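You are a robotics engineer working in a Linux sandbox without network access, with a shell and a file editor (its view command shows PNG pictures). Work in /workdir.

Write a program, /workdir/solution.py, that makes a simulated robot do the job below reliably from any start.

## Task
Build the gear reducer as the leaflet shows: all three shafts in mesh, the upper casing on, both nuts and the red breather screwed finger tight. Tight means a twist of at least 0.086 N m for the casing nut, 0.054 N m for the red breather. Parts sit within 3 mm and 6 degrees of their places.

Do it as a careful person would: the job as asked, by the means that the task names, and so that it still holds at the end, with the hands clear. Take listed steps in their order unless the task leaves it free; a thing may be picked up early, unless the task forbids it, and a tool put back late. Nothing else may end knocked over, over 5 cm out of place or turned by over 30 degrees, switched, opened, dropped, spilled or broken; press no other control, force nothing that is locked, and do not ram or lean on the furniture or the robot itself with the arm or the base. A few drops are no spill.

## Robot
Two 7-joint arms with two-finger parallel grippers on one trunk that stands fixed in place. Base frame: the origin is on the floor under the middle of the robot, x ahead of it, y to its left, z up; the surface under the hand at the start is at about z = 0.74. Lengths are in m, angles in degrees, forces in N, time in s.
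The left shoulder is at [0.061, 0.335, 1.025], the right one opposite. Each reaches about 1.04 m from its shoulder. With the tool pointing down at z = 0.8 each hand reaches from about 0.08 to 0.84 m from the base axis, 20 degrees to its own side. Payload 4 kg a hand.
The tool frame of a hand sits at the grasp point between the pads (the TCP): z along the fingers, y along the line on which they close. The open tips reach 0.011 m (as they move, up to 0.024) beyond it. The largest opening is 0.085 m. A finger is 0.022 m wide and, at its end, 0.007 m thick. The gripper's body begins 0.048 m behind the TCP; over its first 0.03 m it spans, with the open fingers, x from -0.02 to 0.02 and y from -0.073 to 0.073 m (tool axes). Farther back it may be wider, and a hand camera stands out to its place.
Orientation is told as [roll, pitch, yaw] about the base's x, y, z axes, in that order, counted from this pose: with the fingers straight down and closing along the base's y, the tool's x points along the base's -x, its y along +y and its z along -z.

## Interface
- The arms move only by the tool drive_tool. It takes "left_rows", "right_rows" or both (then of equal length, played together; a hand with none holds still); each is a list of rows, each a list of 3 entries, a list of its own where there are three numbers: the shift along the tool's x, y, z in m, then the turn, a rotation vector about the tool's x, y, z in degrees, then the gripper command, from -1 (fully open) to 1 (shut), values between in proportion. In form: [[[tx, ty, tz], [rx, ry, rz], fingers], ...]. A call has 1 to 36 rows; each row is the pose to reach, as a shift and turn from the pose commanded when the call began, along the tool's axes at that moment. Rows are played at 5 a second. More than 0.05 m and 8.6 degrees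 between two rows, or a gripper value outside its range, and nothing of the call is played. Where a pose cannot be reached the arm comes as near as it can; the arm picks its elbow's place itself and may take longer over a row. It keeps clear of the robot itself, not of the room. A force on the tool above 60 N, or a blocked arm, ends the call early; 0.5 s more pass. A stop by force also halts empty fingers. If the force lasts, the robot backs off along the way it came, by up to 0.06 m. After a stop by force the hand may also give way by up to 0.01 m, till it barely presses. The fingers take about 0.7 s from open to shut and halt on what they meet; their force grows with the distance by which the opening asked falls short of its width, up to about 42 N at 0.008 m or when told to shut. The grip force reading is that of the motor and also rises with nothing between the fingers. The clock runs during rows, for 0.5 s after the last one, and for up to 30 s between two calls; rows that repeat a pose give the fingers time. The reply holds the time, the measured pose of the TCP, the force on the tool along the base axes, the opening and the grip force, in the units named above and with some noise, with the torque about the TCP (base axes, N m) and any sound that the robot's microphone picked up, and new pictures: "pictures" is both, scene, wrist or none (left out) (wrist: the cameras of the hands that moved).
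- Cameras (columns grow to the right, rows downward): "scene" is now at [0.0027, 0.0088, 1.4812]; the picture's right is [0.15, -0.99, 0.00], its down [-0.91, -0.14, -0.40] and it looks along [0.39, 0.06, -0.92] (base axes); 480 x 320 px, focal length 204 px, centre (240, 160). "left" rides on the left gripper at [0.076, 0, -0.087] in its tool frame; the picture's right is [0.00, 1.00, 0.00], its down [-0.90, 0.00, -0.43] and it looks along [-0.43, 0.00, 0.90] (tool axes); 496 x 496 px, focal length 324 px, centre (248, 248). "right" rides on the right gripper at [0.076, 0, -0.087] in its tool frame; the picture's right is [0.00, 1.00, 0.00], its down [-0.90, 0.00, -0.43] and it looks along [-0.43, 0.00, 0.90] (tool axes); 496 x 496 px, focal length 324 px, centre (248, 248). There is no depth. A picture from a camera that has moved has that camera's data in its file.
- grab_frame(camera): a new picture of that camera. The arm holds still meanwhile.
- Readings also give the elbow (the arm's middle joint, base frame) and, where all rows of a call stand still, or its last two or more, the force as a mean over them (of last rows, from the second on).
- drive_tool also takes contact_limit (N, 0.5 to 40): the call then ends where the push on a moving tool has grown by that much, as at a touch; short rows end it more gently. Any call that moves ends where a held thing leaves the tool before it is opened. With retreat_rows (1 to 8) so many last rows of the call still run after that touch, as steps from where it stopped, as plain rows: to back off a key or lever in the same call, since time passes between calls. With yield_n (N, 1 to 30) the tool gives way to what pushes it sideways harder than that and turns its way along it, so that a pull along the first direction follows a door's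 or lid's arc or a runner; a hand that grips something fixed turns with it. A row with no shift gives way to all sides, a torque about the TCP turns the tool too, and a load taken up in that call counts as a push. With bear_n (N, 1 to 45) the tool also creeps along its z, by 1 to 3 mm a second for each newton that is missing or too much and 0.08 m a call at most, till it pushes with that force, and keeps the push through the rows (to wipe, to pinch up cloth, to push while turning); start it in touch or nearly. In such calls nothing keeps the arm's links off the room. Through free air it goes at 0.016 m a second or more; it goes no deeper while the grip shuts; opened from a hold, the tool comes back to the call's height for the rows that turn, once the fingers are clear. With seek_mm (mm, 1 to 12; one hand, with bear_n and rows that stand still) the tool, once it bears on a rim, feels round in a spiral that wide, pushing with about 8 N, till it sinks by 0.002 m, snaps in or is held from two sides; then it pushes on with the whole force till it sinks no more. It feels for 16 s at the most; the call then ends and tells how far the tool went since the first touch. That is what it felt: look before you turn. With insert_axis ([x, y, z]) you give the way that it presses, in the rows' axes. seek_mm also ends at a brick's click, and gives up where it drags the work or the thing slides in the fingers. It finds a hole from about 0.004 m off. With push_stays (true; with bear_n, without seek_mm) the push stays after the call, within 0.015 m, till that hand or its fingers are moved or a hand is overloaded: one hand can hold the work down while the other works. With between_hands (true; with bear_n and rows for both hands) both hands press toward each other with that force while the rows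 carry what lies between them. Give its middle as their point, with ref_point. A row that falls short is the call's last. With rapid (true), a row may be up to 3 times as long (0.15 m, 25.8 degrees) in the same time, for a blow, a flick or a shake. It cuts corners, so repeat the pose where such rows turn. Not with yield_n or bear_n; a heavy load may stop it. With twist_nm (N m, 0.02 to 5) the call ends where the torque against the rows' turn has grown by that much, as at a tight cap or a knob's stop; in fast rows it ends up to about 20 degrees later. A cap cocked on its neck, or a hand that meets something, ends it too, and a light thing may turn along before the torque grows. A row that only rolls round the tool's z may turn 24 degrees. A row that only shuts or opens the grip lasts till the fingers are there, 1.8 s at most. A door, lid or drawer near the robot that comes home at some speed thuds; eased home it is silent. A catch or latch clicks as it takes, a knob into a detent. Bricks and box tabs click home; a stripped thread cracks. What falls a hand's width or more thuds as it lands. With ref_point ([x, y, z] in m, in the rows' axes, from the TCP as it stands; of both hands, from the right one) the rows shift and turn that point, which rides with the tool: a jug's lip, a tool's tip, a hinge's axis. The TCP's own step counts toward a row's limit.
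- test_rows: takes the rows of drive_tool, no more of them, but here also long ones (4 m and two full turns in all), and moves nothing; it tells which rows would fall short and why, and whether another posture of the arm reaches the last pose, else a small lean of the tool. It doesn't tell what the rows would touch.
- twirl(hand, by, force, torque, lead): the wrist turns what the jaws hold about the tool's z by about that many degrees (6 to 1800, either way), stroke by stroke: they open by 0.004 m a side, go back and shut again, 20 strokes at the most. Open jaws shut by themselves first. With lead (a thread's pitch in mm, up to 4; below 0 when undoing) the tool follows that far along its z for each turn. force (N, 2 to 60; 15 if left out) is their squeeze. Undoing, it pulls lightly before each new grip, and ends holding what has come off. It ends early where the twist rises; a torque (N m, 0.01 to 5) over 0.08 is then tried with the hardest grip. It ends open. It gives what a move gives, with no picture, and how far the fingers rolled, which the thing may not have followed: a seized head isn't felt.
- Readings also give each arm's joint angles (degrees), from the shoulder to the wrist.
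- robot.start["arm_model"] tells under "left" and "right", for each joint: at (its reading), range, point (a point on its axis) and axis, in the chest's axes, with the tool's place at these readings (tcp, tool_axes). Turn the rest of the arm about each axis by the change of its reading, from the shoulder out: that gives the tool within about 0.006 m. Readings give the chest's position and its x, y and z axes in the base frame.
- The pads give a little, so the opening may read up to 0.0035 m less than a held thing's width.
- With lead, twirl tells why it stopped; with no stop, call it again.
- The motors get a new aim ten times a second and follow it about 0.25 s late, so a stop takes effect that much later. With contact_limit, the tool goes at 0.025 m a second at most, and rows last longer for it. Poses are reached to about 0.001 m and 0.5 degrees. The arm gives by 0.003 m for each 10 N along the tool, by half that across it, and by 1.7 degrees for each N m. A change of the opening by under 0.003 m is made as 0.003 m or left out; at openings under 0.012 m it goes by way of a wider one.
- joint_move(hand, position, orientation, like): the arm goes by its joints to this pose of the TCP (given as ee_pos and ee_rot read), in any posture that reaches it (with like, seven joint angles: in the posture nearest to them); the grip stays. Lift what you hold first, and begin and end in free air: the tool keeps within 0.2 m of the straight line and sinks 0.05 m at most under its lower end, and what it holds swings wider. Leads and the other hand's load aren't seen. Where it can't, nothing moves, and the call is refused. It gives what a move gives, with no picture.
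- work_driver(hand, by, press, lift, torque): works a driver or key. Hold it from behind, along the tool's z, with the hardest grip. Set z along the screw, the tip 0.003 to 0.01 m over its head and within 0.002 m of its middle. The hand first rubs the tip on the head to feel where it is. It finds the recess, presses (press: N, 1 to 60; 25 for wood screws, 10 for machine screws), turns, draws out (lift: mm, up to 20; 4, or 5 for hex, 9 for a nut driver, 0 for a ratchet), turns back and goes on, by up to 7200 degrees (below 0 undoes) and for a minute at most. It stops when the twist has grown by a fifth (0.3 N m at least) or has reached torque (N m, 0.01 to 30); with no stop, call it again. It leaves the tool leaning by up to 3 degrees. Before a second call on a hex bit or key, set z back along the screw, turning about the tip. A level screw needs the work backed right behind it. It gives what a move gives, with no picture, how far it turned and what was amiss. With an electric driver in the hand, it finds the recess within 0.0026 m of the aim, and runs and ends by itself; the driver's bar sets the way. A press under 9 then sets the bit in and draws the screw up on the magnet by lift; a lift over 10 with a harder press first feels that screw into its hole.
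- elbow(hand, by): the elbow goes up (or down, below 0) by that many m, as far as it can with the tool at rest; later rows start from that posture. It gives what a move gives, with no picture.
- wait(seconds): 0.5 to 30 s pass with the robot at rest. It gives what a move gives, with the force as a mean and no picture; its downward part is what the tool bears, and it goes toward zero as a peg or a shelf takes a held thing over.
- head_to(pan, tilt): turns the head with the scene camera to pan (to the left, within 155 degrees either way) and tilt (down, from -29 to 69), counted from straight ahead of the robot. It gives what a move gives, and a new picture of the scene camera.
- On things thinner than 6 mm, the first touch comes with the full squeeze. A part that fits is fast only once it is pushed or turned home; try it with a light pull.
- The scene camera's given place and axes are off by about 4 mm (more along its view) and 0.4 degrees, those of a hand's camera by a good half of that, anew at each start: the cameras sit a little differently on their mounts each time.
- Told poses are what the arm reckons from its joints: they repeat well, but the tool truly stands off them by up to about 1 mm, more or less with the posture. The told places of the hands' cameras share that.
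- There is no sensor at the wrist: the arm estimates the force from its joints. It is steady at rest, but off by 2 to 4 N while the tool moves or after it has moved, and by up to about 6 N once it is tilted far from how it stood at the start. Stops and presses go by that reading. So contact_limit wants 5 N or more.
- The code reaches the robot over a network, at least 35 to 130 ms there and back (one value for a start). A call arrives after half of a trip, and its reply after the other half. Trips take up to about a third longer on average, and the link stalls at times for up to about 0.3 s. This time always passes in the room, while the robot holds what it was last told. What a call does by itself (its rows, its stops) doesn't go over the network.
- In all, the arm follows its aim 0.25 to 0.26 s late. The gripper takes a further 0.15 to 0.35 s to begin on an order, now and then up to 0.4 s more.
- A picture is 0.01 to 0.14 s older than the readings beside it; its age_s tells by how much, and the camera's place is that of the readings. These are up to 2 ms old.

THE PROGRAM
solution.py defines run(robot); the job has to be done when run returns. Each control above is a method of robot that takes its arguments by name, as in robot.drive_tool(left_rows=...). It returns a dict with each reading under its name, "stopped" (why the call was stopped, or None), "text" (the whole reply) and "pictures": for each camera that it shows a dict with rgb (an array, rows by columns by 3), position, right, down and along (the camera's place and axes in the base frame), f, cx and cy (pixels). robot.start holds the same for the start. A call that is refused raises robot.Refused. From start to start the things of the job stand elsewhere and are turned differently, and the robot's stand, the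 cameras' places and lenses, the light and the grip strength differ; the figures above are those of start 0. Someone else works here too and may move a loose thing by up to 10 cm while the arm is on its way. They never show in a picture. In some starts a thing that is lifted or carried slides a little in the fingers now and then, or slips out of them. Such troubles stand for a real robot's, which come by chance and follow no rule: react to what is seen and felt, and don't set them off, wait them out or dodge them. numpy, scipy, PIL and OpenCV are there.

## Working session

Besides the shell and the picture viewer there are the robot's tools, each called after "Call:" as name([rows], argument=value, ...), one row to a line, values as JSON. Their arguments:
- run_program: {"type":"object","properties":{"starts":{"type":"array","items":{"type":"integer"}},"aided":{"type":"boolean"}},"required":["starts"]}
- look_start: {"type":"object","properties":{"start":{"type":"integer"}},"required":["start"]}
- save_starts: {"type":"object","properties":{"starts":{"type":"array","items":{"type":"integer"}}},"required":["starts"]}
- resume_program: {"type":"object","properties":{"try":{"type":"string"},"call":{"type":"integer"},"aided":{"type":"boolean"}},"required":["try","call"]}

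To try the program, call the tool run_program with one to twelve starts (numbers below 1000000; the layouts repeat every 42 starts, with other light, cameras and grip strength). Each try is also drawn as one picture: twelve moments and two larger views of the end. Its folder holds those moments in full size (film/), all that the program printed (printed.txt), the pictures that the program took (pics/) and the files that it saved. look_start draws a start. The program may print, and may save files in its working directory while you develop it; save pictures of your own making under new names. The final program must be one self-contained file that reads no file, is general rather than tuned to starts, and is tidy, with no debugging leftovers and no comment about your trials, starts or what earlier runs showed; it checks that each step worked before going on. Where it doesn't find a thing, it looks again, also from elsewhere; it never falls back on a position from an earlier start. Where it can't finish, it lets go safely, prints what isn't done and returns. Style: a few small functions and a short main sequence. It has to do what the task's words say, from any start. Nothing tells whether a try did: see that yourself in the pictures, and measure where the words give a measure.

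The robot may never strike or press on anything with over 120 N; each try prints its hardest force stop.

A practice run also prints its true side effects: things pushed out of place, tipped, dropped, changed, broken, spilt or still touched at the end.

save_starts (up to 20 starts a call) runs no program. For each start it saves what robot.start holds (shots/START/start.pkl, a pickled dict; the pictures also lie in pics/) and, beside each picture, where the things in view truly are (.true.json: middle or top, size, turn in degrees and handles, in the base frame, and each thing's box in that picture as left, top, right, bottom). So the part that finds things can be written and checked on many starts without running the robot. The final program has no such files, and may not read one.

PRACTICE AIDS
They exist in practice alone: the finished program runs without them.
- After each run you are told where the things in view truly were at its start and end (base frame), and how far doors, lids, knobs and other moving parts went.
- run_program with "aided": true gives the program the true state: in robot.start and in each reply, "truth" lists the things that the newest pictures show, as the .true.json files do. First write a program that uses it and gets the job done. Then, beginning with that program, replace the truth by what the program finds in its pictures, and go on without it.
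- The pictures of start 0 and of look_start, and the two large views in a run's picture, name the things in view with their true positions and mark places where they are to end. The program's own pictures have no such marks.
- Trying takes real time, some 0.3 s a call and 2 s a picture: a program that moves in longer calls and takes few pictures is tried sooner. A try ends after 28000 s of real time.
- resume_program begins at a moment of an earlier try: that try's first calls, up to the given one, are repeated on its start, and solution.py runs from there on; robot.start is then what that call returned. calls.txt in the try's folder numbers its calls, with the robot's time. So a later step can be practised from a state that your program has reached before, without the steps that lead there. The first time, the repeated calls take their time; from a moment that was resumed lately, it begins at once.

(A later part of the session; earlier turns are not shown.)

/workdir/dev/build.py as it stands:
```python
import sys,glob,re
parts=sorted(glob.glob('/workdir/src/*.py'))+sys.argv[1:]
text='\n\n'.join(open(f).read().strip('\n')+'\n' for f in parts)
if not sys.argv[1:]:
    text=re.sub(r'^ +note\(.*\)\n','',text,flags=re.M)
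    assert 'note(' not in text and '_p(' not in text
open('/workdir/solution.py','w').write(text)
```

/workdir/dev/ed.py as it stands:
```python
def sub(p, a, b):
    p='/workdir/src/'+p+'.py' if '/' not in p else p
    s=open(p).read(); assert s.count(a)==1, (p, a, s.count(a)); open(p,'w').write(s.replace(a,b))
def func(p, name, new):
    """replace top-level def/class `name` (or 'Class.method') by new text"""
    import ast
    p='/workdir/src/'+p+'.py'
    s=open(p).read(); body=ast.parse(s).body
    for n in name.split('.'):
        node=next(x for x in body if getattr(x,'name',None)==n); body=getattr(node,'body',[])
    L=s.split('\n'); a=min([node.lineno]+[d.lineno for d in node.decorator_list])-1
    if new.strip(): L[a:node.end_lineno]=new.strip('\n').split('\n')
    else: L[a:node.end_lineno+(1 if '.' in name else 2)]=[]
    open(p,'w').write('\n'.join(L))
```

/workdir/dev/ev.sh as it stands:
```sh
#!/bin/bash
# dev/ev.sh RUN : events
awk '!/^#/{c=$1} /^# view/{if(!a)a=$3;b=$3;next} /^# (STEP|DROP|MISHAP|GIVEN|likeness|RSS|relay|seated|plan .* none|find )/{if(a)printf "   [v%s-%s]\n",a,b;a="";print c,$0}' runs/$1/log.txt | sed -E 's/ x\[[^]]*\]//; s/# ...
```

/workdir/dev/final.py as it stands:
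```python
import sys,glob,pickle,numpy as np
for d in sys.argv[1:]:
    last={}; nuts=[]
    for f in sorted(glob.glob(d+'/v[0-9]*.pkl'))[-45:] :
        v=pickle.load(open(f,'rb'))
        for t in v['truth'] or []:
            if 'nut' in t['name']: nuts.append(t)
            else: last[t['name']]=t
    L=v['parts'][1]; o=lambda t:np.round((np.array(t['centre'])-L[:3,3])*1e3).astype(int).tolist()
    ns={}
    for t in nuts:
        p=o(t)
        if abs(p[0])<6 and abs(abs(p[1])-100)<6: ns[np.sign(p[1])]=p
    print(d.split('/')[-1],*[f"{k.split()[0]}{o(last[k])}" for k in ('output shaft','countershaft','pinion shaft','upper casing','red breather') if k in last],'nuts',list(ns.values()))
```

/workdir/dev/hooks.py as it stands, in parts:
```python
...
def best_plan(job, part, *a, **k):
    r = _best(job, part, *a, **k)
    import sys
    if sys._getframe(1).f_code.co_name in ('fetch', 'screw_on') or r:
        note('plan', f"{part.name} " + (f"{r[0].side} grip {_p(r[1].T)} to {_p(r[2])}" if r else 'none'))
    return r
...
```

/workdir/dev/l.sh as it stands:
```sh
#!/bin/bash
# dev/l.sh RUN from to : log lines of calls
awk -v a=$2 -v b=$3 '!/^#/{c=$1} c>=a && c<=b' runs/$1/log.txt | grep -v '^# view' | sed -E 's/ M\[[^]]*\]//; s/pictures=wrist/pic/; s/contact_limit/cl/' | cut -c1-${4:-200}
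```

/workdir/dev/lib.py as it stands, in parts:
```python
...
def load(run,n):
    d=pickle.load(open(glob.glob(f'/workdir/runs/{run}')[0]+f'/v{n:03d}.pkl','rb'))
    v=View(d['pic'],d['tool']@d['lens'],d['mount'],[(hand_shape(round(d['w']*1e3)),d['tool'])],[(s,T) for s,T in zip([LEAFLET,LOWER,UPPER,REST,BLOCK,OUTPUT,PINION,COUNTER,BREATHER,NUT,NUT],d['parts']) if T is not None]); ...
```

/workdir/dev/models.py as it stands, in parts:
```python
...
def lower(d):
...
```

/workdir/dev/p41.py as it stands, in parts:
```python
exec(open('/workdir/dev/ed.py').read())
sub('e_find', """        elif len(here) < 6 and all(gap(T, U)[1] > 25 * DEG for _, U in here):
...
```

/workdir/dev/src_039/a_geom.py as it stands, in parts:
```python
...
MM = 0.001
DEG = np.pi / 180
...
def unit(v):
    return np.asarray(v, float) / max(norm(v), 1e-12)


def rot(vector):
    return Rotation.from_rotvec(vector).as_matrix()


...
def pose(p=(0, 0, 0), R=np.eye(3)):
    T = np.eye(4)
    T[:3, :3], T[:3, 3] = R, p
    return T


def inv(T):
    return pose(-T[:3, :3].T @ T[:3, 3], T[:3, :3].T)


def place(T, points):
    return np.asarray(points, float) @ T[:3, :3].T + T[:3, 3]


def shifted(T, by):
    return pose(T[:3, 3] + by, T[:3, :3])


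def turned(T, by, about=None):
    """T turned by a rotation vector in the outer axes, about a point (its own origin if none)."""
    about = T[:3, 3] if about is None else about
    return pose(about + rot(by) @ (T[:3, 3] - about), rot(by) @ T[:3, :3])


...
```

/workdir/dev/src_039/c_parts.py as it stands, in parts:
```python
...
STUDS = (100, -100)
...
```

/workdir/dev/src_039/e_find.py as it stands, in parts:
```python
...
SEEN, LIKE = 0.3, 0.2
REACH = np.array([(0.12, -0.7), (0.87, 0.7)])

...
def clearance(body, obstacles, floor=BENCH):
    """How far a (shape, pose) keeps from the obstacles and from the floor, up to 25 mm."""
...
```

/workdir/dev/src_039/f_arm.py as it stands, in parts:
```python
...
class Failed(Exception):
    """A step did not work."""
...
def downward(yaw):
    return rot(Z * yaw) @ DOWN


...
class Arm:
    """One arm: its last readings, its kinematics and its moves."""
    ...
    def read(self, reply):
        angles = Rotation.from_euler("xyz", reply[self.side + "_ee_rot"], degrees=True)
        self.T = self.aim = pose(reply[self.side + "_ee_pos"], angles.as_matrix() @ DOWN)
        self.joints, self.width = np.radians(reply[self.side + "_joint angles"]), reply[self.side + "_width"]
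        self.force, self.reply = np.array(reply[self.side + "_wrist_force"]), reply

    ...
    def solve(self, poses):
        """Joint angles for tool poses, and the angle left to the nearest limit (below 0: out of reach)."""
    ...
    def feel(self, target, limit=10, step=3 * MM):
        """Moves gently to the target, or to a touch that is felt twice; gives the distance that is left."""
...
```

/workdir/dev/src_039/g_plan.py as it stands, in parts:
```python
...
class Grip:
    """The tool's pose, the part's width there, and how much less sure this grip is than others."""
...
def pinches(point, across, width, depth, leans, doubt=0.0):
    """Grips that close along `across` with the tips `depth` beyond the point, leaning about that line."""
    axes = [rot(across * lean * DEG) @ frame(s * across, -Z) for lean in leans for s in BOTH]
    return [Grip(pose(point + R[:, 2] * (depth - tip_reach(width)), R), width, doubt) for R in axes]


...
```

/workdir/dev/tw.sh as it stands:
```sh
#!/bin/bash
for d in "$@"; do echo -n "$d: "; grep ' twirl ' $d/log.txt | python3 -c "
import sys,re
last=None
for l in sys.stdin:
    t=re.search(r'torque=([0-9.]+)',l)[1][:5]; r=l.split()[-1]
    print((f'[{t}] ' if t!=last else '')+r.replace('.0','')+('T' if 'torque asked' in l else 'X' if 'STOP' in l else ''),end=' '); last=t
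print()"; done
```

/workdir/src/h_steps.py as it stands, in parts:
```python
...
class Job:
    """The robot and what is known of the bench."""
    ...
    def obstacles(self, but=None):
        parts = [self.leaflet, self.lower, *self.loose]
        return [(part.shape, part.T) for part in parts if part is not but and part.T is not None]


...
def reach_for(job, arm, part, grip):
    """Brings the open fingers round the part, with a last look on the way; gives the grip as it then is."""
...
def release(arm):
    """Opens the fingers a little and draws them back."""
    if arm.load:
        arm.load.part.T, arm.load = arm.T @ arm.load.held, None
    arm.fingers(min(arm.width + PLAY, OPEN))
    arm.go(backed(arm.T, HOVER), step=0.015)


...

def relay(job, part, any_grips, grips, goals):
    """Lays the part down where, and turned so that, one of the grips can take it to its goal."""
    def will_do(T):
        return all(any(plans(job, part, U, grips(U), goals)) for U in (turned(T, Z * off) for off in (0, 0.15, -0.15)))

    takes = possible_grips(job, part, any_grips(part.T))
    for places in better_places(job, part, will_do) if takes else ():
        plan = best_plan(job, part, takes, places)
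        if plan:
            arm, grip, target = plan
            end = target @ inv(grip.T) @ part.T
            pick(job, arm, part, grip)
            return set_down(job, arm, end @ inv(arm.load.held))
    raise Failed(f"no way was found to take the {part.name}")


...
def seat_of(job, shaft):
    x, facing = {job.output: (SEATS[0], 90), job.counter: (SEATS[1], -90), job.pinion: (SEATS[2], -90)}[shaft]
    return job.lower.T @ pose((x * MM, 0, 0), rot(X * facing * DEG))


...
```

Call:
run_program(starts=[140,141,142,143,144,145], aided=true)

```text
start 140: the program ran to its end; ended at 1516 s after 654 calls; force stops 0; side effects: none; picture: runs/041_start140/film.png
truly, at the start (base frame, m): output shaft middle [0.281, 0.233, 0.762], turned -108.0 degrees; countershaft middle [0.572, 0.012, 0.772], turned -1.0 degrees; pinion shaft middle [0.493, 0.396, 0.782], turned -108.0 degrees; upper casing middle [0.55, -0.194, 0.764], turned 15.0 degrees; casing nut middle [0.287, 0.079, 0.745], turned -34.0 degrees; red breather middle [0.245, -0.261, 0.75], turned -66.0 degrees; shaft rest middle [0.482, 0.318, 0.758], turned -108.0 degrees; plug block middle [0.395, -0.28, 0.746], turned -90.0 degrees; leaflet middle [0.795, 0.074, 0.873], turned -87.0 degrees
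truly, at the end (base frame, m): upper casing middle [0.43, 0.042, 0.818], turned -90.0 degrees; red breather middle [0.43, 0.028, 0.848], turned 52.0 degrees; shaft rest middle [0.482, 0.318, 0.758], turned -108.0 degrees; plug block middle [0.395, -0.28, 0.746], turned -90.0 degrees
the left arm: stopped in row 9 (left hand): the held thing left the tool
the left arm: stopped in row 6 (left hand): the held thing left the tool
the right arm: stopped in row 26 (right hand): the held thing left the tool
The gear reducer is built.

start 141: the program ran to its end; ended at 1111 s after 392 calls; force stops 0; side effects: none; picture: runs/041_start141/film.png
truly, at the start (base frame, m): output shaft middle [0.394, 0.076, 0.762], turned 128.0 degrees; countershaft middle [0.667, 0.471, 0.772], turned 108.0 degrees; pinion shaft middle [0.679, 0.379, 0.782], turned -119.0 degrees; upper casing middle [0.656, -0.283, 0.764], turned -66.0 degrees; casing nut middle [0.437, -0.136, 0.745], turned 28.0 degrees; casing nut middle [0.678, -0.095, 0.745], turned 179.0 degrees; red breather middle [0.429, -0.245, 0.75], turned -24.0 degrees; plug block middle [0.495, -0.28, 0.746], turned -90.0 degrees; shaft rest middle [0.653, 0.304, 0.758], turned -119.0 degrees
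truly, at the end (base frame, m): output shaft middle [0.545, 0.005, 0.794], turned -90.0 degrees; countershaft middle [0.53, 0.05, 0.794], turned -90.0 degrees; pinion shaft middle [0.516, 0.095, 0.794], turned -90.0 degrees; upper casing middle [0.53, 0.042, 0.818], turned -90.0 degrees; red breather middle [0.53, 0.028, 0.848], turned -5.0 degrees; plug block middle [0.495, -0.28, 0.746], turned -90.0 degrees
The gear reducer is built.

start 142: the program ran to its end; ended at 2128 s after 973 calls; force stops 0; side effects: none; picture: runs/041_start142/film.png
truly, at the start (base frame, m): output shaft middle [0.643, -0.039, 0.762], turned -133.0 degrees; countershaft middle [0.597, 0.113, 0.772], turned 55.0 degrees; pinion shaft middle [0.437, 0.309, 0.782], turned -77.0 degrees; upper casing middle [0.626, -0.31, 0.764], turned 64.0 degrees; casing nut middle [0.506, -0.371, 0.745], turned 9.0 degrees; casing nut middle [0.379, -0.132, 0.745], turned 8.0 degrees; red breather middle [0.492, -0.243, 0.75], turned -13.0 degrees; shaft rest middle [0.468, 0.236, 0.758], turned -77.0 degrees; plug block middle [0.445, -0.38, 0.746], turned -90.0 degrees
truly, at the end (base frame, m): upper casing middle [0.48, -0.058, 0.818], turned -90.0 degrees; red breather middle [0.48, -0.072, 0.848], turned -58.0 degrees; plug block middle [0.446, -0.379, 0.746], turned -90.0 degrees
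the countershaft is not where it was
the right arm: stopped in row 26 (right hand): the held thing left the tool
the right arm: stopped in row 23 (right hand): the held thing left the tool
the right arm: stopped in row 29 (right hand): the held thing left the tool
the right arm: stopped in row 12 (right hand): the held thing left the tool
The gear reducer is built.

start 143: the program ran to its end; ended at 1231 s after 425 calls; force stops 0; side effects: none; picture: runs/041_start143/film.png
truly, at the start (base frame, m): output shaft middle [0.718, 0.05, 0.762], turned 68.0 degrees; countershaft middle [0.666, 0.403, 0.772], turned -49.0 degrees; pinion shaft middle [0.555, 0.3, 0.782], turned -69.0 degrees; upper casing middle [0.639, -0.406, 0.764], turned -85.0 degrees; casing nut middle [0.449, 0.093, 0.745], turned 3.0 degrees; casing nut middle [0.419, -0.057, 0.745], turned 66.0 degrees; red breather middle [0.572, -0.242, 0.75], turned 65.0 degrees; plug block middle [0.545, -0.38, 0.746], turned -90.0 degrees; shaft rest middle [0.595, 0.232, 0.758], turned -69.0 degrees
truly, at the end (base frame, m): pinion shaft middle [0.566, -0.005, 0.794], turned -90.0 degrees; upper casing middle [0.581, -0.058, 0.818], turned -90.0 degrees; casing nut middle [0.58, -0.158, 0.821], turned 117.0 degrees; plug block middle [0.545, -0.381, 0.746], turned -90.0 degrees
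The gear reducer is built.

start 144: the program ran to its end; ended at 1318 s after 506 calls; force stops 0; side effects: none; picture: runs/041_start144/film.png
truly, at the start (base frame, m): output shaft middle [0.58, 0.162, 0.762], turned -139.0 degrees; countershaft middle [0.295, 0.078, 0.772], turned 21.0 degrees; pinion shaft middle [0.425, 0.477, 0.782], turned -105.0 degrees; upper casing middle [0.493, -0.193, 0.764], turned -88.0 degrees; casing nut middle [0.663, -0.1, 0.745], turned 47.0 degrees; casing nut middle [0.586, 0.086, 0.745], turned 14.0 degrees; red breather middle [0.272, -0.035, 0.75], turned -103.0 degrees; shaft rest middle [0.418, 0.398, 0.758], turned -105.0 degrees; plug block middle [0.395, -0.23, 0.746], turned -90.0 degrees; leaflet middle [0.759, 0.18, 0.873], turned -85.0 degrees
truly, at the end (base frame, m): output shaft middle [0.445, 0.055, 0.794], turned -90.0 degrees; pinion shaft middle [0.416, 0.145, 0.794], turned -90.0 degrees; upper casing middle [0.43, 0.092, 0.818], turned -90.0 degrees; casing nut middle [0.43, 0.192, 0.821], turned -25.0 degrees; casing nut middle [0.43, -0.008, 0.821], turned 29.0 degrees; red breather middle [0.43, 0.078, 0.848], turned -46.0 degrees; shaft rest middle [0.418, 0.398, 0.758], turned -105.0 degrees
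the fingers missed the casing nut
The gear reducer is built.

start 145: the program ran to its end; ended at 1727 s after 1163 calls; force stops 0; side effects: none; picture: runs/041_start145/film.png
truly, at the start (base frame, m): output shaft middle [0.473, 0.188, 0.762], turned -149.0 degrees; countershaft middle [0.716, 0.312, 0.772], turned -176.0 degrees; pinion shaft middle [0.608, 0.404, 0.782], turned -95.0 degrees; upper casing middle [0.73, -0.346, 0.764], turned 101.0 degrees; casing nut middle [0.618, -0.123, 0.745], turned -14.0 degrees; casing nut middle [0.489, -0.29, 0.745], turned 98.0 degrees; red breather middle [0.718, 0.06, 0.75], turned -77.0 degrees; shaft rest middle [0.614, 0.325, 0.758], turned -95.0 degrees; plug block middle [0.545, -0.28, 0.746], turned -90.0 degrees
truly, at the end (base frame, m): output shaft middle [0.596, 0.005, 0.794], turned -90.0 degrees; countershaft middle [0.58, 0.05, 0.794], turned -90.0 degrees; pinion shaft middle [0.566, 0.095, 0.794], turned -90.0 degrees; upper casing middle [0.788, -0.36, 0.764], turned 93.0 degrees
the upper casing is not where it was
no way was found to take the upper casing
no way was found to take the upper casing
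no way was found to take the upper casing
no way was found to take the upper casing
no way was found to take the upper casing
no way was found to take the upper casing
no way was found to take the upper casing
no way was found to take the upper casing
no way was found to take the upper casing
no way was found to take the upper casing
no way was found to take the upper casing
no way was found to take the upper casing
no way was found to take the upper casing
no way was found to take the upper casing
no way was found to take the upper casing
Not done: upper casing, casing nut, casing nut, red breather
```

```bash
cd /workdir; python3 dev/final.py runs/041*; dev/tw.sh runs/041*; dev/ev.sh 041_start145 170 | head -40; dev/ev.sh 041_start144 170 | tail -22; grep -n "# test" runs/041_start145/log.txt | cut -c1-170 | head -20
```

```text
041_start140 output[15, -36, 0] countershaft[0, 9, 0] pinion[-14, 54, 0] upper[0, 1, 24] red[0, -13, 54] nuts [[0, -99, 27], [0, 101, 27]]
041_start141 output[15, -37, 0] countershaft[0, 8, 0] pinion[-14, 53, 0] upper[0, 0, 24] red[0, -14, 54] nuts [[0, -100, 27], [0, 100, 27]]
041_start142 output[15, -37, 0] countershaft[0, 8, 0] pinion[-14, 53, 0] upper[0, 0, 24] red[0, -14, 54] nuts [[0, 100, 27], [0, -100, 27]]
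041_start143 output[15, -37, 0] countershaft[1, 8, 0] pinion[-14, 53, 0] upper[1, 0, 24] red[1, -14, 54] nuts [[0, -100, 27], [0, 100, 27]]
041_start144 output[16, -38, 0] countershaft[1, 7, 0] pinion[-13, 52, 0] upper[1, -1, 24] red[1, -15, 54] nuts [[1, -101, 27], [1, 99, 27]]
041_start145 output[16, -37, 0] countershaft[0, 8, 0] pinion[-14, 53, 0] upper[208, -402, -30] red[138, 18, -44] nuts []
runs/041_start140: [0.22] 540 540 540 189T 1T 540 540 540 169T 2T [0.18] 540 540 221T 2T 
runs/041_start141: [0.22] 540 540 540 169T 2T 540 540 540 165T 2T [0.18] 540 540 200T 2T 
runs/041_start142: [0.211] 540 540 540 191T 2T [0.218] 540 540 540 169T 2T [0.18] 540 540 205T 1T 
runs/041_start143: [0.155] 540 540 540 185T 2T [0.159] 540 540 540 165T 2T [0.154] 540 540 200T 2T 
runs/041_start144: [0.22] 540 540 540 175T 2T 540 540 540 174T 2T [0.18] 540 540 211T 0T 
runs/041_start145: 
95 STEP 2 output shaft
   [v31-37]
126 seated [-0.2, -0.6, -0.5] z[0.0, 0.015, 1.0]
126 STEP 3 countershaft
   [v38-44]
155 seated [-0.0, -0.1, -0.6] z[0.001, 0.013, 1.0]
155 seated [-0.7, 0.2, 0.1] z[-0.004, -0.0, 1.0]
155 STEP 4 pinion shaft
   [v45-51]
185 seated [0.4, -0.2, -0.6] z[0.001, 0.012, 1.0]
185 seated [-0.4, -0.2, 0.2] z[-0.005, -0.001, 1.0]
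185 seated [-0.1, 0.6, -0.0] z[-0.003, -0.017, 1.0]
185 STEP 5 upper casing
   [v52-53]
192 MISHAP the upper casing is not where it was
192 STEP 6 upper casing
   [v54-71]
250 likeness upper casing [0.65]
250 find upper casing [788.8, -360.1, 739.9] z[-0.009, -0.003, 1.0] [3.1s]
   [v72-73]
256 plan upper casing none
256 relay FAILED no way was found to take the upper casing
256 MISHAP no way was found to take the upper casing
256 STEP 7 upper casing
   [v74-93]
322 plan upper casing none
322 relay FAILED no way was found to take the upper casing
322 MISHAP no way was found to take the upper casing
322 STEP 8 upper casing
   [v94-113]
386 plan upper casing none
386 relay FAILED no way was found to take the upper casing
386 MISHAP no way was found to take the upper casing
386 STEP 9 upper casing
   [v114-133]
450 plan upper casing none
450 relay FAILED no way was found to take the upper casing
450 MISHAP no way was found to take the upper casing
450 STEP 10 upper casing
   [v134-153]
   [v52-58]
216 seated [0.3, 0.0, -0.3] z[0.001, -0.004, 1.0]
216 STEP 6 casing nut
   [v59-65]
265 seated [-0.2, -0.1, 0.1] z[-0.0, -0.0, 1.0]
265 STEP 7 casing nut
   [v66-68]
281 MISHAP the fingers missed the casing nut
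281 STEP 8 casing nut
   [v69-86]
342 likeness casing nut [0.5, 0.0]
342 find casing nut [741.9, -153.4, 745.2] z[0.005, 0.024, 1.0] [10.1s]
   [v87-88]
348 plan casing nut none
   [v89-90]
364 relay casing nut [5.6s]
   [v91-97]
412 seated [0.3, 0.1, 0.6] z[0.0, -0.0, 1.0]
412 STEP 9 red breather
   [v98-111]
503 seated [-0.5, -0.2, 0.3] z[-0.0, -0.0, 1.0]
506 RSS 433
144:# test left hand would fall short: row 9, 10, 11, 12 (row 9: joint 4 at its end (1 is at the shoulder); short by 0.04 m and 3.0 degrees; 
145:# test left hand would fall short: row 9, 10, 11, 12 (row 9: joint 4 at its end (1 is at the shoulder); short by 0.04 m and 3.0 degrees; 
```

View /workdir/runs/041_start145/film.png

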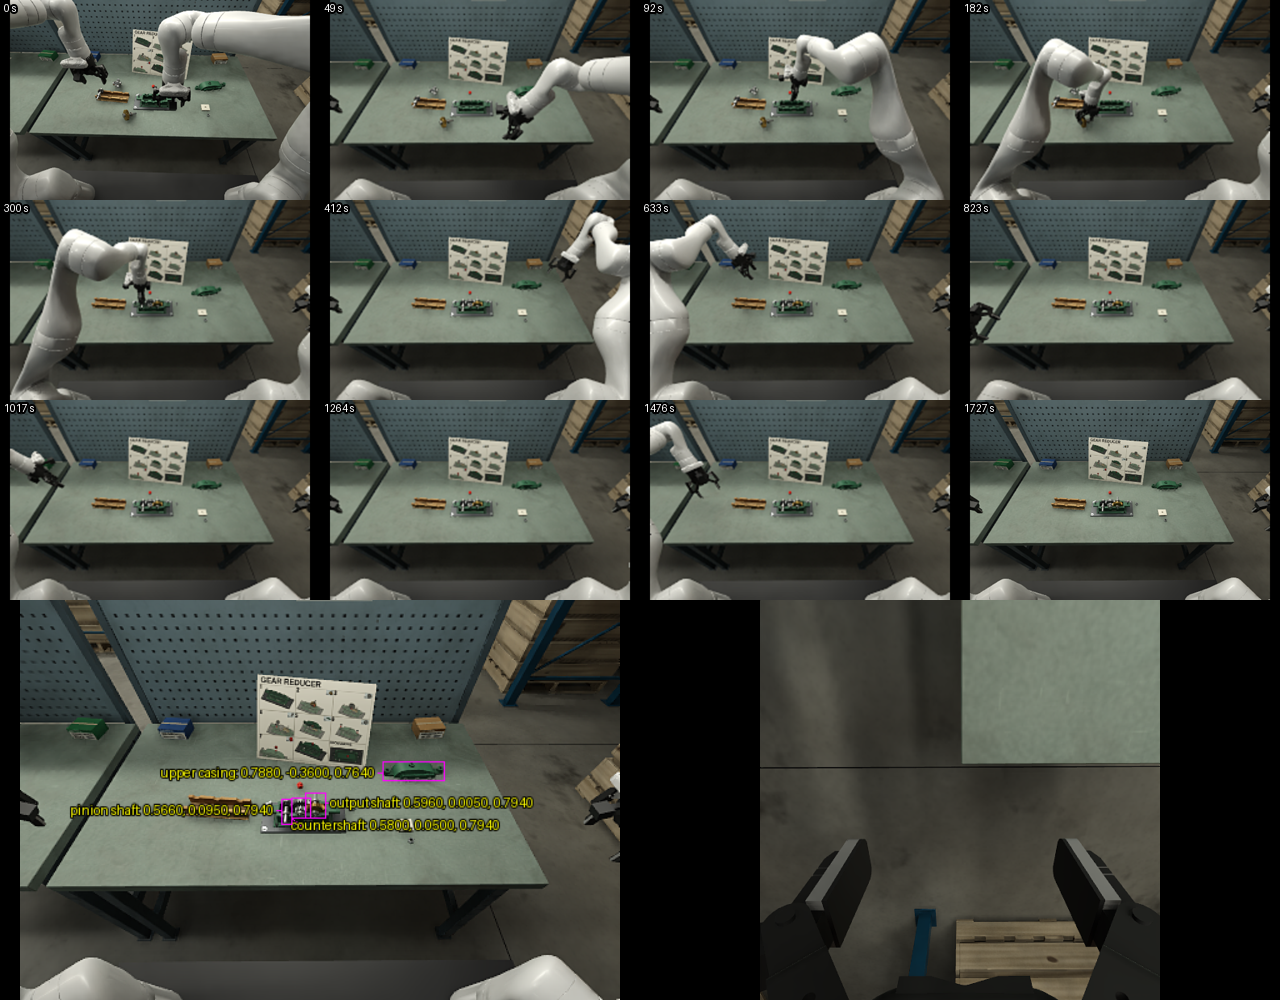

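```bash
cd /workdir && cat > dev/t43.py <<'E'
exec(open('/workdir/dev/lib.py').read())
def note(*a): pass
st=pickle.load(open('/workdir/runs/041_start145/state6.pkl','rb'))
class R: start=st['start']
job=Job(R); parts=[job.leaflet,job.lower,*job.loose]
for p,(T,f) in zip(parts,st['parts']): p.T,p.fitted=T,f
job.spots=st['spots']
arm=job.arms[1]
if __name__=='__main__':
  for lean in (0,10,20,30):
    for z in (0.78,0.83,0.9):
        xs=np.arange(0.7,0.95,0.005); P=[pose((x,-0.36,z),rot(Y*-lean*DEG)@downward(90*DEG)) for x in xs]
        q,room=arm.solve(P); print(lean,z,xs[room>2*DEG].max().round(3), xs[room>-0.5].max().round(3))
  print(job.spots.min(0),job.spots.max(0))
E
python3 dev/t43.py; dev/l.sh 041_start145 185 258 200 | grep -E "^#|pic" | tail -12
```

```text
0 0.78 0.78 0.79
0 0.83 0.775 0.785
0 0.9 0.76 0.77
10 0.78 0.835 0.845
10 0.83 0.83 0.84
10 0.9 0.815 0.825
20 0.78 0.89 0.9
20 0.83 0.885 0.895
20 0.9 0.87 0.88
30 0.78 0.94 0.945
30 0.83 0.935 0.945
30 0.9 0.925 0.935
[ 0.39 -0.58  0.74] [0.81 0.59 0.74]
# still casing nut 0.55
# still casing nut 0.53
# likeness upper casing [0.65]
# find upper casing [788.8, -360.1, 739.9] z[-0.009, -0.003, 1.0] x[-0.049, 0.999, 0.002] [3.1s]
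253 416.9 r D 1 pic p[754.0 -395.7 841.5] r[-0.1 34.7 -134.9] F[-1.6 -1.3 -1.1] w85.1 g0.1 q[-18.0 54.0 2.0 70.0 -45.0 49.0 92.0]   
256 420.8 r D 1 pic p[773.0 -350.3 852.0] r[8.1 4.8 -89.4] F[-0.3 -1.8 -0.6] w85.1 g0.0 q[-0.0 60.0 11.0 44.0 -16.0 69.0 101.0]   
# settle upper casing v[72, 73] [788.3, -359.8, 740.7] z[0.003, -0.002, 1.0] x[-0.049, 0.999, 0.002] moved [-0.5, 0.3, 0.8] s[0.74, 0.74]
# plan upper casing none
# relay FAILED no way was found to take the upper casing
# MISHAP no way was found to take the upper casing
# ENDED 6 call 256 cpu 10
# STEP 7 upper casing
```

```bash
cd /workdir && python3 - <<'E'
exec(open('/workdir/dev/ed.py').read())
sub('h_steps','''def relay(job, part, any_grips, grips, goals):
''','''def draw_near(job, part):
    """Rakes the upper casing towards the robot between open fingers, which are rolled so as to reach farther."""
    inward, tips = unit(part.T[:3, 1] * (1, 1, 0)) * -np.sign(part.T[0, 1]), place(part.T, Z * 0.018)
    rakes = [Grip(turned(grip.T, np.cross(Z, inward) * roll * DEG, tips), grip.width)
             for roll in (10, 18) for grip in pinches(tips, inward, 0.07, 0, [0])]
    for way in (0.05, 0.025):
        end = shifted(part.T, inward * way)
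        room = clearance((part.shape, end), job.obstacles(part), 0) > 0
        plan = room and best_plan(job, part, rakes, lambda held: [end @ inv(held)])
        if plan:
            arm, grip, _ = plan
            reach_for(job, arm, part, grip)
            arm.feel(shifted(arm.T, inward * (way + 0.012)), 15)
            part.T = end
            return release(arm)
    raise Failed(f"the {part.name} is out of reach")


def relay(job, part, any_grips, grips, goals):
''')
sub('h_steps','''    raise Failed(f"no way was found to take the {part.name}")
''','''    if part is job.upper and part.T[2, 2] > 0.95:
        return draw_near(job, part)
    raise Failed(f"no way was found to take the {part.name}")
''')
E
echo "RESUME='/workdir/runs/041_start145/state6.pkl'" > dev/res.py; python3 dev/build.py dev/hooks.py dev/res.py; sed -n 254,258p runs/041_start145/calls.txt | cut -c1-150
```

```text
254 417.0 s test_rows
255 420.0 s drive_tool
256 420.8 s drive_tool
257 425.5 s wait
258 429.7 s drive_tool
```

Call:
resume_program(try="041_start145", call=256, aided=true)

```text
start 145: the program ran to its end; ended at 1623 s after 460 calls; force stops 0; side effects: none; picture: runs/042_start145/film.png
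truly, at the start (base frame, m): output shaft middle [0.473, 0.188, 0.762], turned -149.0 degrees; countershaft middle [0.716, 0.312, 0.772], turned -176.0 degrees; pinion shaft middle [0.608, 0.404, 0.782], turned -95.0 degrees; upper casing middle [0.73, -0.346, 0.764], turned 101.0 degrees; casing nut middle [0.618, -0.123, 0.745], turned -14.0 degrees; casing nut middle [0.489, -0.29, 0.745], turned 98.0 degrees; red breather middle [0.718, 0.06, 0.75], turned -77.0 degrees; shaft rest middle [0.614, 0.325, 0.758], turned -95.0 degrees; plug block middle [0.545, -0.28, 0.746], turned -90.0 degrees
truly, at the end (base frame, m): upper casing middle [0.581, 0.042, 0.818], turned -90.0 degrees; red breather middle [0.581, 0.028, 0.848], turned 122.0 degrees
the right arm: stopped in row 14 (right hand): the held thing left the tool
the left arm: stopped in row 31 (left hand): the held thing left the tool
The gear reducer is built.
```

```bash
cd /workdir && dev/l.sh 042_start145 316 362 200 | cut -c1-200; dev/ev.sh 042_start145 | head -5; python3 dev/final.py runs/042*
```

```text
316 502.5 r D 9 p[619.3 -561.7 950.0] r[0.0 24.9 -135.0] F[-1.3 -1.4 -1.5] w85.1 g0.1 q[-36.0 41.0 -2.0 70.0 -25.0 66.0 89.0]   
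317 503.3 r D 1 pic p[619.3 -561.6 949.7] r[0.0 24.9 -135.0] F[-1.3 -1.3 -1.7] w85.1 g0.1 q[-36.0 41.0 -2.0 70.0 -25.0 66.0 89.0]   
# still upper casing 0.44
# still shaft rest 0.6
# still plug block 0.68
# still red breather 0.51
# still casing nut 0.64
# still casing nut 0.62
319 507.6 r D 10 p[754.7 -395.3 842.6] r[-0.1 34.9 -135.0] F[-0.6 -2.1 -0.6] w85.1 g0.0 q[-23.0 54.0 -9.0 70.0 -35.0 45.0 87.0]   
320 508.3 r D 1 pic p[754.6 -395.5 842.9] r[-0.1 34.9 -135.0] F[-0.5 -2.0 -0.5] w85.1 g0.1 q[-23.0 54.0 -9.0 70.0 -35.0 45.0 87.0]   
322 511.4 r D 12 p[773.4 -351.1 852.7] r[8.0 4.7 -89.6] F[-1.7 -0.7 -1.4] w85.1 g0.1 q[-4.0 60.0 2.0 43.0 -7.0 69.0 97.0]   
323 512.2 r D 1 pic p[773.5 -351.2 853.0] r[8.0 4.7 -89.6] F[-1.9 -0.7 -1.4] w85.1 g0.0 q[-4.0 60.0 2.0 43.0 -7.0 69.0 97.0]   
# settle upper casing v[92, 93] [788.4, -360.0, 740.7] z[0.004, -0.002, 1.0] x[-0.049, 0.999, 0.002] moved [-0.2, 0.1, 0.6] s[0.74, 0.74]
# plan upper casing none
# plan upper casing right grip [785.6, -360.2, 774.8] z[0.173, 0.009, -0.985] x[0.049, -0.999, 0.0] to [735.7, -362.6, 774.8] z[0.173, 0.009, -0.985] x[0.049, -0.999, -0.0]
325 527.1 r D 21 p[778.0 -359.1 824.4] r[-9.3 3.2 115.4] F[0.1 0.1 -1.1] w85.1 g0.0 q[7.0 63.0 31.0 48.0 -32.0 66.0 -47.0]   
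326 528.6 r D 5 p[777.8 -360.6 818.5] r[-10.1 0.1 93.0] F[-0.7 -1.7 -0.6] w85.1 g0.0 q[10.0 64.0 36.0 50.0 -37.0 66.0 -68.0]   
327 530.1 r elbow hand=right by=0.2 p[778.0 -360.8 818.9] r[-10.1 0.1 93.0] F[-0.9 -1.0 -1.0] w85.1 g0.1 q[4.0 62.0 20.0 49.0 -21.0 62.0 -74.0]   
328 530.9 r D 1 pic p[777.8 -360.8 818.7] r[-10.1 0.1 93.0] F[-0.9 -1.0 -1.1] w85.1 g0.0 q[4.0 62.0 20.0 49.0 -21.0 62.0 -74.0]   
# reach_for UPPER v[94] [788.3, -359.8, 740.7] z[0.004, -0.001, 1.0] x[-0.049, 0.999, 0.001] moved [-0.1, 0.2, 0.0] [-0.0, -0.0, -0.0] s[0.7]
329 532.1 r D 3 p[777.8 -360.8 818.6] r[-10.1 0.1 93.0] F[-0.9 -1.1 -1.1] w81.3 g0.2 q[4.0 62.0 20.0 49.0 -21.0 62.0 -74.0]   
330 533.0 r D 2 p[781.7 -360.3 794.5] r[-10.1 0.1 93.0] F[-0.3 -1.3 -2.1] w81.3 g0.1 q[4.0 64.0 20.0 49.0 -21.0 60.0 -74.0]   
331 535.0 r D 7 cl=10 p[784.9 -359.9 774.9] r[-10.1 0.1 92.5] F[-0.9 -0.5 1.1] w81.3 g0.0 q[4.0 66.0 20.0 48.0 -22.0 59.0 -75.0]   
332 539.8 r D 21 cl=15 p[723.1 -362.6 775.3] r[-10.1 0.1 92.5] F[0.6 -1.5 -0.8] w81.7 g0.4 q[5.0 57.0 18.0 69.0 -22.0 48.0 -70.0]   
333 540.9 r D 3 p[723.1 -362.6 775.3] r[-10.1 0.1 92.5] F[-0.5 -1.4 -1.4] w85.1 g0.0 q[5.0 57.0 18.0 69.0 -22.0 48.0 -70.0]   
334 542.5 r D 5 p[715.0 -362.9 820.2] r[-10.1 0.1 92.5] F[-0.2 -0.3 -1.7] w85.1 g0.1 q[6.0 53.0 19.0 69.0 -21.0 51.0 -71.0]   
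# relay upper casing [9.9s]
336 548.2 r D 25 p[723.6 -405.7 843.7] r[-2.4 31.8 -108.2] F[-0.6 -1.1 -0.7] w85.1 g0.1 q[-31.0 66.0 -32.0 47.0 -3.0 72.0 90.0]   
337 549.8 r D 5 p[724.1 -410.8 842.6] r[9.5 34.3 -84.6] F[0.4 -1.5 -0.8] w85.1 g0.1 q[-33.0 70.0 -37.0 43.0 -0.0 76.0 110.0]   
338 550.5 r D 1 pic p[724.1 -410.7 842.4] r[9.5 34.3 -84.7] F[0.2 -1.5 -0.9] w85.1 g0.1 q[-33.0 70.0 -37.0 43.0 -0.0 76.0 110.0]   
340 552.9 r D 8 p[738.7 -360.2 834.7] r[0.0 4.9 -90.0] F[0.4 -2.5 -0.3] w85.1 g0.0 q[-11.0 65.0 -21.0 40.0 14.0 78.0 88.0]   
341 553.6 r D 1 pic p[738.6 -360.2 835.0] r[0.0 5.0 -90.0] F[0.4 -2.4 -0.3] w85.1 g0.0 q[-11.0 65.0 -21.0 40.0 14.0 78.0 88.0]   
# settle upper casing v[95, 96] [739.6, -362.2, 740.7] z[0.004, -0.001, 1.0] x[-0.048, 0.999, 0.002] moved [-0.0, -0.0, -0.0] s[0.74, 0.72]
# plan upper casing right grip [739.7, -362.3, 782.1] z[-0.004, -0.0, -1.0] x[0.048, -0.999, 0.0] to [580.1, 42.2, 835.6] z[-0.0, 0.002, -1.0] x[-0.0, 1.0, 0.002]
343 561.0 r D 21 p[739.8 -362.3 828.6] r[-0.2 -0.8 115.7] F[0.4 -2.3 -0.9] w85.1 g0.1 q[-0.0 63.0 9.0 41.0 -9.0 77.0 -58.0]   
344 562.6 r D 5 p[739.7 -361.7 827.5] r[0.0 0.0 93.0] F[0.1 -1.6 -2.0] w85.1 g0.0 q[1.0 63.0 13.0 41.0 -12.0 76.0 -79.0]   
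345 563.4 r D 1 pic p[739.6 -361.7 827.4] r[0.1 0.0 93.1] F[-0.1 -1.7 -1.9] w85.1 g0.1 q[1.0 63.0 13.0 41.0 -12.0 76.0 -79.0]   
# reach_for UPPER v[97] [739.5, -362.1, 740.8] z[-0.002, -0.001, 1.0] x[-0.048, 0.999, 0.001] moved [-0.0, 0.1, 0.1] [-0.0, -0.3, -0.0] s[0.73]
346 565.1 r D 3 p[739.6 -361.7 827.4] r[0.1 0.0 92.6] F[0.4 -1.5 -2.6] w59.3 g0.0 q[1.0 63.0 13.0 41.0 -12.0 76.0 -80.0]   
347 566.1 r D 2 p[739.3 -362.1 802.1] r[0.1 -0.1 92.6] F[1.0 -1.3 -1.4] w59.3 g0.1 q[1.0 65.0 13.0 43.0 -12.0 73.0 -79.0]   
348 568.1 r D 7 cl=10 p[738.8 -362.1 781.8] r[0.1 -0.1 92.6] F[-0.8 -0.6 -0.8] w59.3 g0.0 q[1.0 66.0 13.0 44.0 -13.0 71.0 -79.0]   
349 569.8 r D 3 p[739.4 -362.1 782.3] r[0.0 0.0 92.6] F[0.5 -0.6 -1.0] w47.9 g23.0 q[1.0 66.0 13.0 44.0 -13.0 71.0 -79.0]   
350 571.3 r D 4 p[739.6 -362.1 796.0] r[0.0 0.0 92.6] F[1.4 -1.4 -5.2] w47.9 g23.3 q[1.0 65.0 13.0 43.0 -13.0 73.0 -79.0]   
351 572.1 r D 1 pic p[739.6 -362.0 795.9] r[0.0 0.0 92.6] F[1.3 -1.4 -5.2] w47.9 g22.8 q[1.0 65.0 13.0 43.0 -13.0 73.0 -79.0]   
# check_load UPPER v[98] [739.6, -362.0, 754.3] z[-0.004, 0.002, 1.0] x[-0.047, 0.999, -0.002] moved [-0.1, -0.0, -0.1] [-0.1, -0.1, -0.1] s[0.69]
353 579.6 r D 24 p[706.6 -276.6 796.6] r[0.2 -0.1 -109.1] F[0.1 -2.5 2.3] w47.9 g22.9 q[-3.0 61.0 -19.0 55.0 18.0 66.0 57.0]   
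354 582.9 r D 28 p[716.3 -51.8 814.3] r[0.0 -0.2 -90.1] F[0.0 -1.8 -0.4] w6.8 g2.0 q[20.0 73.0 -21.0 23.0 20.0 85.0 62.0] STOP stopped in row 14 (right hand): the held thing left the tool; the command
# carry FAILED the right arm: stopped in row 14 (right hand): the held thing left the tool
# MISHAP the right arm: stopped in row 14 (right hand): the held thing left the tool
# ENDED 7 call 354 cpu 19
# STEP 8 upper casing
355 584.0 r wait seconds=0.5 p[716.2 -51.5 814.3] r[0.0 -0.1 -90.0] F[0.4 -2.0 -0.4] w0.0 g18.6 q[20.0 73.0 -21.0 23.0 20.0 85.0 63.0]   
356 585.6 r D 3 p[716.2 -51.5 814.3] r[0.0 -0.1 -90.0] F[0.3 -1.9 -0.4] w10.6 g0.1 q[20.0 73.0 -21.0 23.0 20.0 85.0 63.0]   
357 587.1 r D 5 p[716.0 -51.3 859.4] r[0.0 -0.1 -90.0] F[-0.2 -1.4 -0.8] w10.6 g0.0 q[20.0 72.0 -21.0 16.0 20.0 92.0 64.0]   
358 592.6 r D 23 p[349.7 -619.8 981.2] r[0.0 -0.2 -90.0] F[-1.0 -0.3 -0.5] w10.6 g0.1 q[-62.0 19.0 -23.0 98.0 8.0 65.0 127.0]   
359 593.7 l wait seconds=0.5 p[350.0 620.6 980.0] r[-0.2 0.3 90.1] F[1.0 0.1 -0.4] w85.1 g0.1 q[-36.0 18.0 12.0 98.0 -4.0 65.0 140.0]   
361 598.3 l D 19 p[319.1 109.7 969.0] r[-0.1 24.7 90.0] F[0.7 0.7 -2.1] w85.1 g0.1 q[3.0 4.0 -17.0 124.0 -31.0 47.0 90.0]   
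362 599.0 l D 1 pic p[319.2 109.7 968.9] r[-0.1 24.8 90.0] F[0.8 0.7 -2.2] w85.1 g0.0 q[3.0 4.0 -17.0 124.0 -31.0 47.0 90.0]   
042_start145 output[16, -37, 0] countershaft[0, 8, 0] pinion[-14, 53, 0] upper[1, 0, 24] red[1, -14, 54] nuts [[0, -100, 27], [0, 100, 27]]
```

```bash
cd /workdir && cat > dev/t44.py <<'E'
import sys
exec(open('/workdir/dev/lib.py').read())
def note(*a): pass
class Done(Exception): pass
Arm.reaches=lambda s,t: True
def take_turn(job,arm): pass
def pick(job,arm,part,grip): raise Done('pick')
def reach_for(job,arm,part,grip): raise Done('rake')
def inspect(*a,**k): pass
_relay=relay
def relay(*a):
    try: _relay(*a)
    except Done as d: raise Done('relay' if str(d)=='pick' else 'rake')
seen=set(); rng=np.random.default_rng(int(sys.argv[1]))
runs=sorted(glob.glob('/workdir/runs/0[34][0-9]_start*/state1.pkl'))
for f in runs[int(sys.argv[1])::2]:
    n=int(f.split('start')[1].split('/')[0])%42
    if n in seen or n%2!=int(sys.argv[1])%2 and False: continue
    seen.add(n)
    st=pickle.load(open(f,'rb'))
    class R: start=st['start']
    job=Job(R); parts=[job.leaflet,job.lower,*job.loose]
    for a in job.arms: a.T=a.aim=pose((0.35,0.62*a.sign,0.98),downward(a.sign*90*DEG)); a.joints=a.solve([a.T])[0][0]
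    order=[(job.output,seat_shaft),(job.counter,seat_shaft),(job.pinion,seat_shaft),(job.upper,close_casing),(job.nuts[0],screw_nut),(job.nuts[1],screw_nut),(job.breather,screw_breather)]
    for p,(T,fit) in zip(parts,st['parts']): p.T,p.fitted=T,fit
    if any(p.T is None for p in parts): continue
    job.spots=st['spots']; out=[]
    for part,step in order:
        T0=part.T
        if part is not job.pinion:
          for k in range(2):
            far=T0[0,3]>job.lower.T[0,3]
            for _ in range(30):
                a=rng.normal(0 if far else np.pi,0.6) if k==0 else rng.uniform(0,2*np.pi); d=rng.uniform(0.06,0.1)
                T=turned(shifted(T0,(d*np.cos(a),d*np.sin(a),0)),Z*rng.uniform(-.3,.3))
                if clearance((part.shape,T),job.obstacles(part),0)>0.008 and T[0,3]>job.spots[:,0].min()-0.03: break
            else: continue
            part.T=T
            try: step(job,part)
            except Done as e:
                if str(e)!='pick': out.append(f"{part.name.split()[0]}:{e}")
            except Failed as e: out.append(f"FAIL {e} {T[:3,3].round(3)} z{T[:3,2].round(2)} x{T[:3,0].round(2)} clear {clearance((part.shape,T),job.obstacles(part),0):.3f}")
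        part.T=seat_of(job,part) if step is seat_shaft else job.lower.T if part is job.upper else job.lower.T@pose((STUDS[job.nuts.index(part)]*MM,0,0.027)) if part in job.nuts else T0
    print(n,*out,flush=True)
E
(OMP_NUM_THREADS=1 timeout 560 python3 dev/t44.py 0 > /tmp/a0 2>&1 &  OMP_NUM_THREADS=1 timeout 560 python3 dev/t44.py 1 > /tmp/a1 2>&1; wait); cat /tmp/a0 /tmp/a1
```

```text
26 casing:relay
1 output:relay output:relay casing:relay casing:relay
3 casing:relay casing:relay red:relay
5 red:relay
7
9 upper:rake casing:relay casing:relay
16
12 casing:relay
14 red:relay
17
19
21 casing:relay red:relay
23 red:relay
25 countershaft:relay
28 red:relay red:relay
0 casing:relay casing:relay
2
4 red:relay red:relay
6 casing:relay casing:relay red:relay
8 red:relay red:relay
10 casing:relay
18 casing:relay
0 casing:relay casing:relay
2
4 red:relay red:relay
6 casing:relay
8 red:relay red:relay
10 casing:relay casing:relay
11 upper:rake casing:relay casing:relay casing:relay
13
15 casing:relay
18
20 red:relay
22
24
26
27 casing:relay casing:relay red:relay
29
1 output:relay output:relay countershaft:relay casing:relay casing:relay red:relay
3 casing:relay casing:relay red:relay red:relay
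5 red:relay
7 red:relay
9 upper:rake
17 red:relay
19
```

```bash
cd /workdir && sed -i 's/^REACH = np.array(\[(0.12, -0.7), (0.87, 0.7)\])/REACH = np.array([(0.12, -0.7), (0.91, 0.7)])/' src/e_find.py && grep -n "^REACH" src/e_find.py && (OMP_NUM_THREADS=1 timeout 570 python3 dev/reg.py 039_start128 039_start129 039_start130 041_start140 041_start144 036_start112 039_start133 040_start134 > /tmp/a0 2>&1 &  OMP_NUM_THREADS=1 timeout 570 python3 dev/reg.py 036_start111 036_start126 040_start136 041_start142 041_start145 036_start127 039_start132 041_start141 > /tmp/a1 2>&1; wait); cat /tmp/a0 /tmp/a1
```

```text
5:REACH = np.array([(0.12, -0.7), (0.91, 0.7)])
039_start128 60s upper 0mm 0d 0.68 | shaft 0mm 0d 0.51 | plug 0mm 0d 0.6 | output 0mm 0d 0.34 | pinion 0mm 0d 0.41 | countershaft 0mm 0d 0.35 | red 0mm 0d 0.48 | casing 0mm 0d 0.56 | casing 1mm 2d 0.53
039_start129 54s upper 0mm 0d 0.66 | shaft 0mm 0d 0.55 | plug 0mm 0d 0.59 | output 0mm 0d 0.44 | pinion 0mm 0d 0.41 | countershaft 1mm 0d 0.41 | red 0mm 0d 0.49 | casing 1mm 1d 0.49 | casing 1mm 8d 0.45
039_start130 56s upper 0mm 0d 0.66 | shaft 0mm 0d 0.52 | plug 0mm 0d 0.58 | output 0mm 0d 0.39 | pinion 0mm 0d 0.38 | countershaft 0mm 0d 0.35 | red 0mm 0d 0.43 | casing 1mm 10d 0.51 | casing 1mm 7d 0.47
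041_start140 58s upper 0mm 0d 0.66 | shaft 0mm 0d 0.56 | plug 0mm 0d 0.65 | output 0mm 0d 0.4 | pinion 0mm 0d 0.49 | countershaft 0mm 0d 0.37 | red 0mm 0d 0.44 | casing 0mm 3d 0.6 | casing 0mm 2d 0.43
041_start144 54s upper 0mm 0d 0.66 | shaft 0mm 0d 0.54 | plug 0mm 0d 0.63 | output 0mm 0d 0.4 | pinion 0mm 0d 0.43 | countershaft 0mm 0d 0.43 | red 0mm 0d 0.5 | casing 1mm 1d 0.59 | casing 0mm 2d 0.6
036_start112 54s upper 0mm 0d 0.7 | shaft 0mm 0d 0.48 | plug 0mm 0d 0.65 | output 0mm 0d 0.38 | pinion 0mm 0d 0.42 | countershaft 0mm 0d 0.39 | red 0mm 0d 0.49 | casing 1mm 6d 0.61 | casing 1mm 2d 0.59
039_start133 52s upper 0mm 0d 0.66 | shaft 0mm 0d 0.48 | plug 0mm 0d 0.73 | output 0mm 0d 0.4 | pinion 0mm 0d 0.4 | countershaft 0mm 0d 0.41 | red 0mm 0d 0.43 | casing 1mm 1d 0.57 | casing 1mm 1d 0.62
040_start134 46s upper 0mm 0d 0.68 | shaft 0mm 0d 0.55 | plug 0mm 0d 0.76 | output 0mm 0d 0.42 | pinion 0mm 0d 0.45 | countershaft 0mm 0d 0.42 | red 0mm 0d 0.5 | casing 1mm 4d 0.59 | casing 1mm 6d 0.54
036_start111 53s upper 0mm 0d 0.61 | shaft 0mm 0d 0.48 | plug 0mm 0d 0.61 | output 0mm 0d 0.34 | pinion 0mm 0d 0.36 | countershaft 0mm 0d 0.39 | red 0mm 0d 0.45 | casing 2mm 9d 0.52 | casing 2mm 6d 0.5
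036_start126 48s upper 0mm 0d 0.66 | shaft 0mm 0d 0.53 | plug 0mm 0d 0.57 | output 0mm 0d 0.39 | pinion 0mm 0d 0.49 | countershaft 0mm 0d 0.4 | red 0mm 0d 0.44 | casing 1mm 5d 0.49 | casing 1mm 1d 0.45
040_start136 49s upper 0mm 0d 0.64 | shaft 0mm 0d 0.56 | plug 0mm 0d 0.71 | output 0mm 0d 0.42 | pinion 0mm 0d 0.47 | countershaft 0mm 0d 0.42 | red 0mm 0d 0.47 | casing 1mm 5d 0.58 | casing 1mm 5d 0.58
041_start142 51s upper 0mm 0d 0.66 | shaft 0mm 0d 0.58 | plug 0mm 0d 0.63 | output 0mm 0d 0.41 | pinion 0mm 0d 0.49 | countershaft 0mm 0d 0.41 | red 0mm 0d 0.46 | casing 1mm 4d 0.55 | casing 0mm 3d 0.5
041_start145 51s upper 0mm 0d 0.67 | shaft 0mm 0d 0.53 | plug 0mm 0d 0.77 | output 0mm 0d 0.46 | pinion 0mm 0d 0.49 | countershaft 0mm 0d 0.48 | red 0mm 0d 0.5 | casing 0mm 7d 0.59 | casing 1mm 1d 0.64
036_start127 49s upper 0mm 0d 0.62 | shaft 0mm 0d 0.53 | plug 0mm 0d 0.67 | output 0mm 0d 0.38 | pinion 0mm 0d 0.44 | countershaft 0mm 0d 0.39 | red 0mm 0d 0.41 | casing 1mm 3d 0.65 | casing 1mm 8d 0.48
039_start132 50s upper 0mm 0d 0.43 | shaft 0mm 0d 0.59 | plug 0mm 0d 0.67 | output 0mm 0d 0.4 | pinion 0mm 0d 0.45 | countershaft 0mm 0d 0.4 | red 0mm 0d 0.51 | casing 1mm 2d 0.58 | casing 1mm 3d 0.48
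041_start141 47s upper 0mm 0d 0.68 | shaft 0mm 0d 0.48 | plug 0mm 0d 0.77 | output 0mm 0d 0.37 | pinion 0mm 0d 0.38 | countershaft 0mm 0d 0.38 | red 0mm 0d 0.42 | casing 1mm 2d 0.66 | casing 1mm 6d 0.49
```

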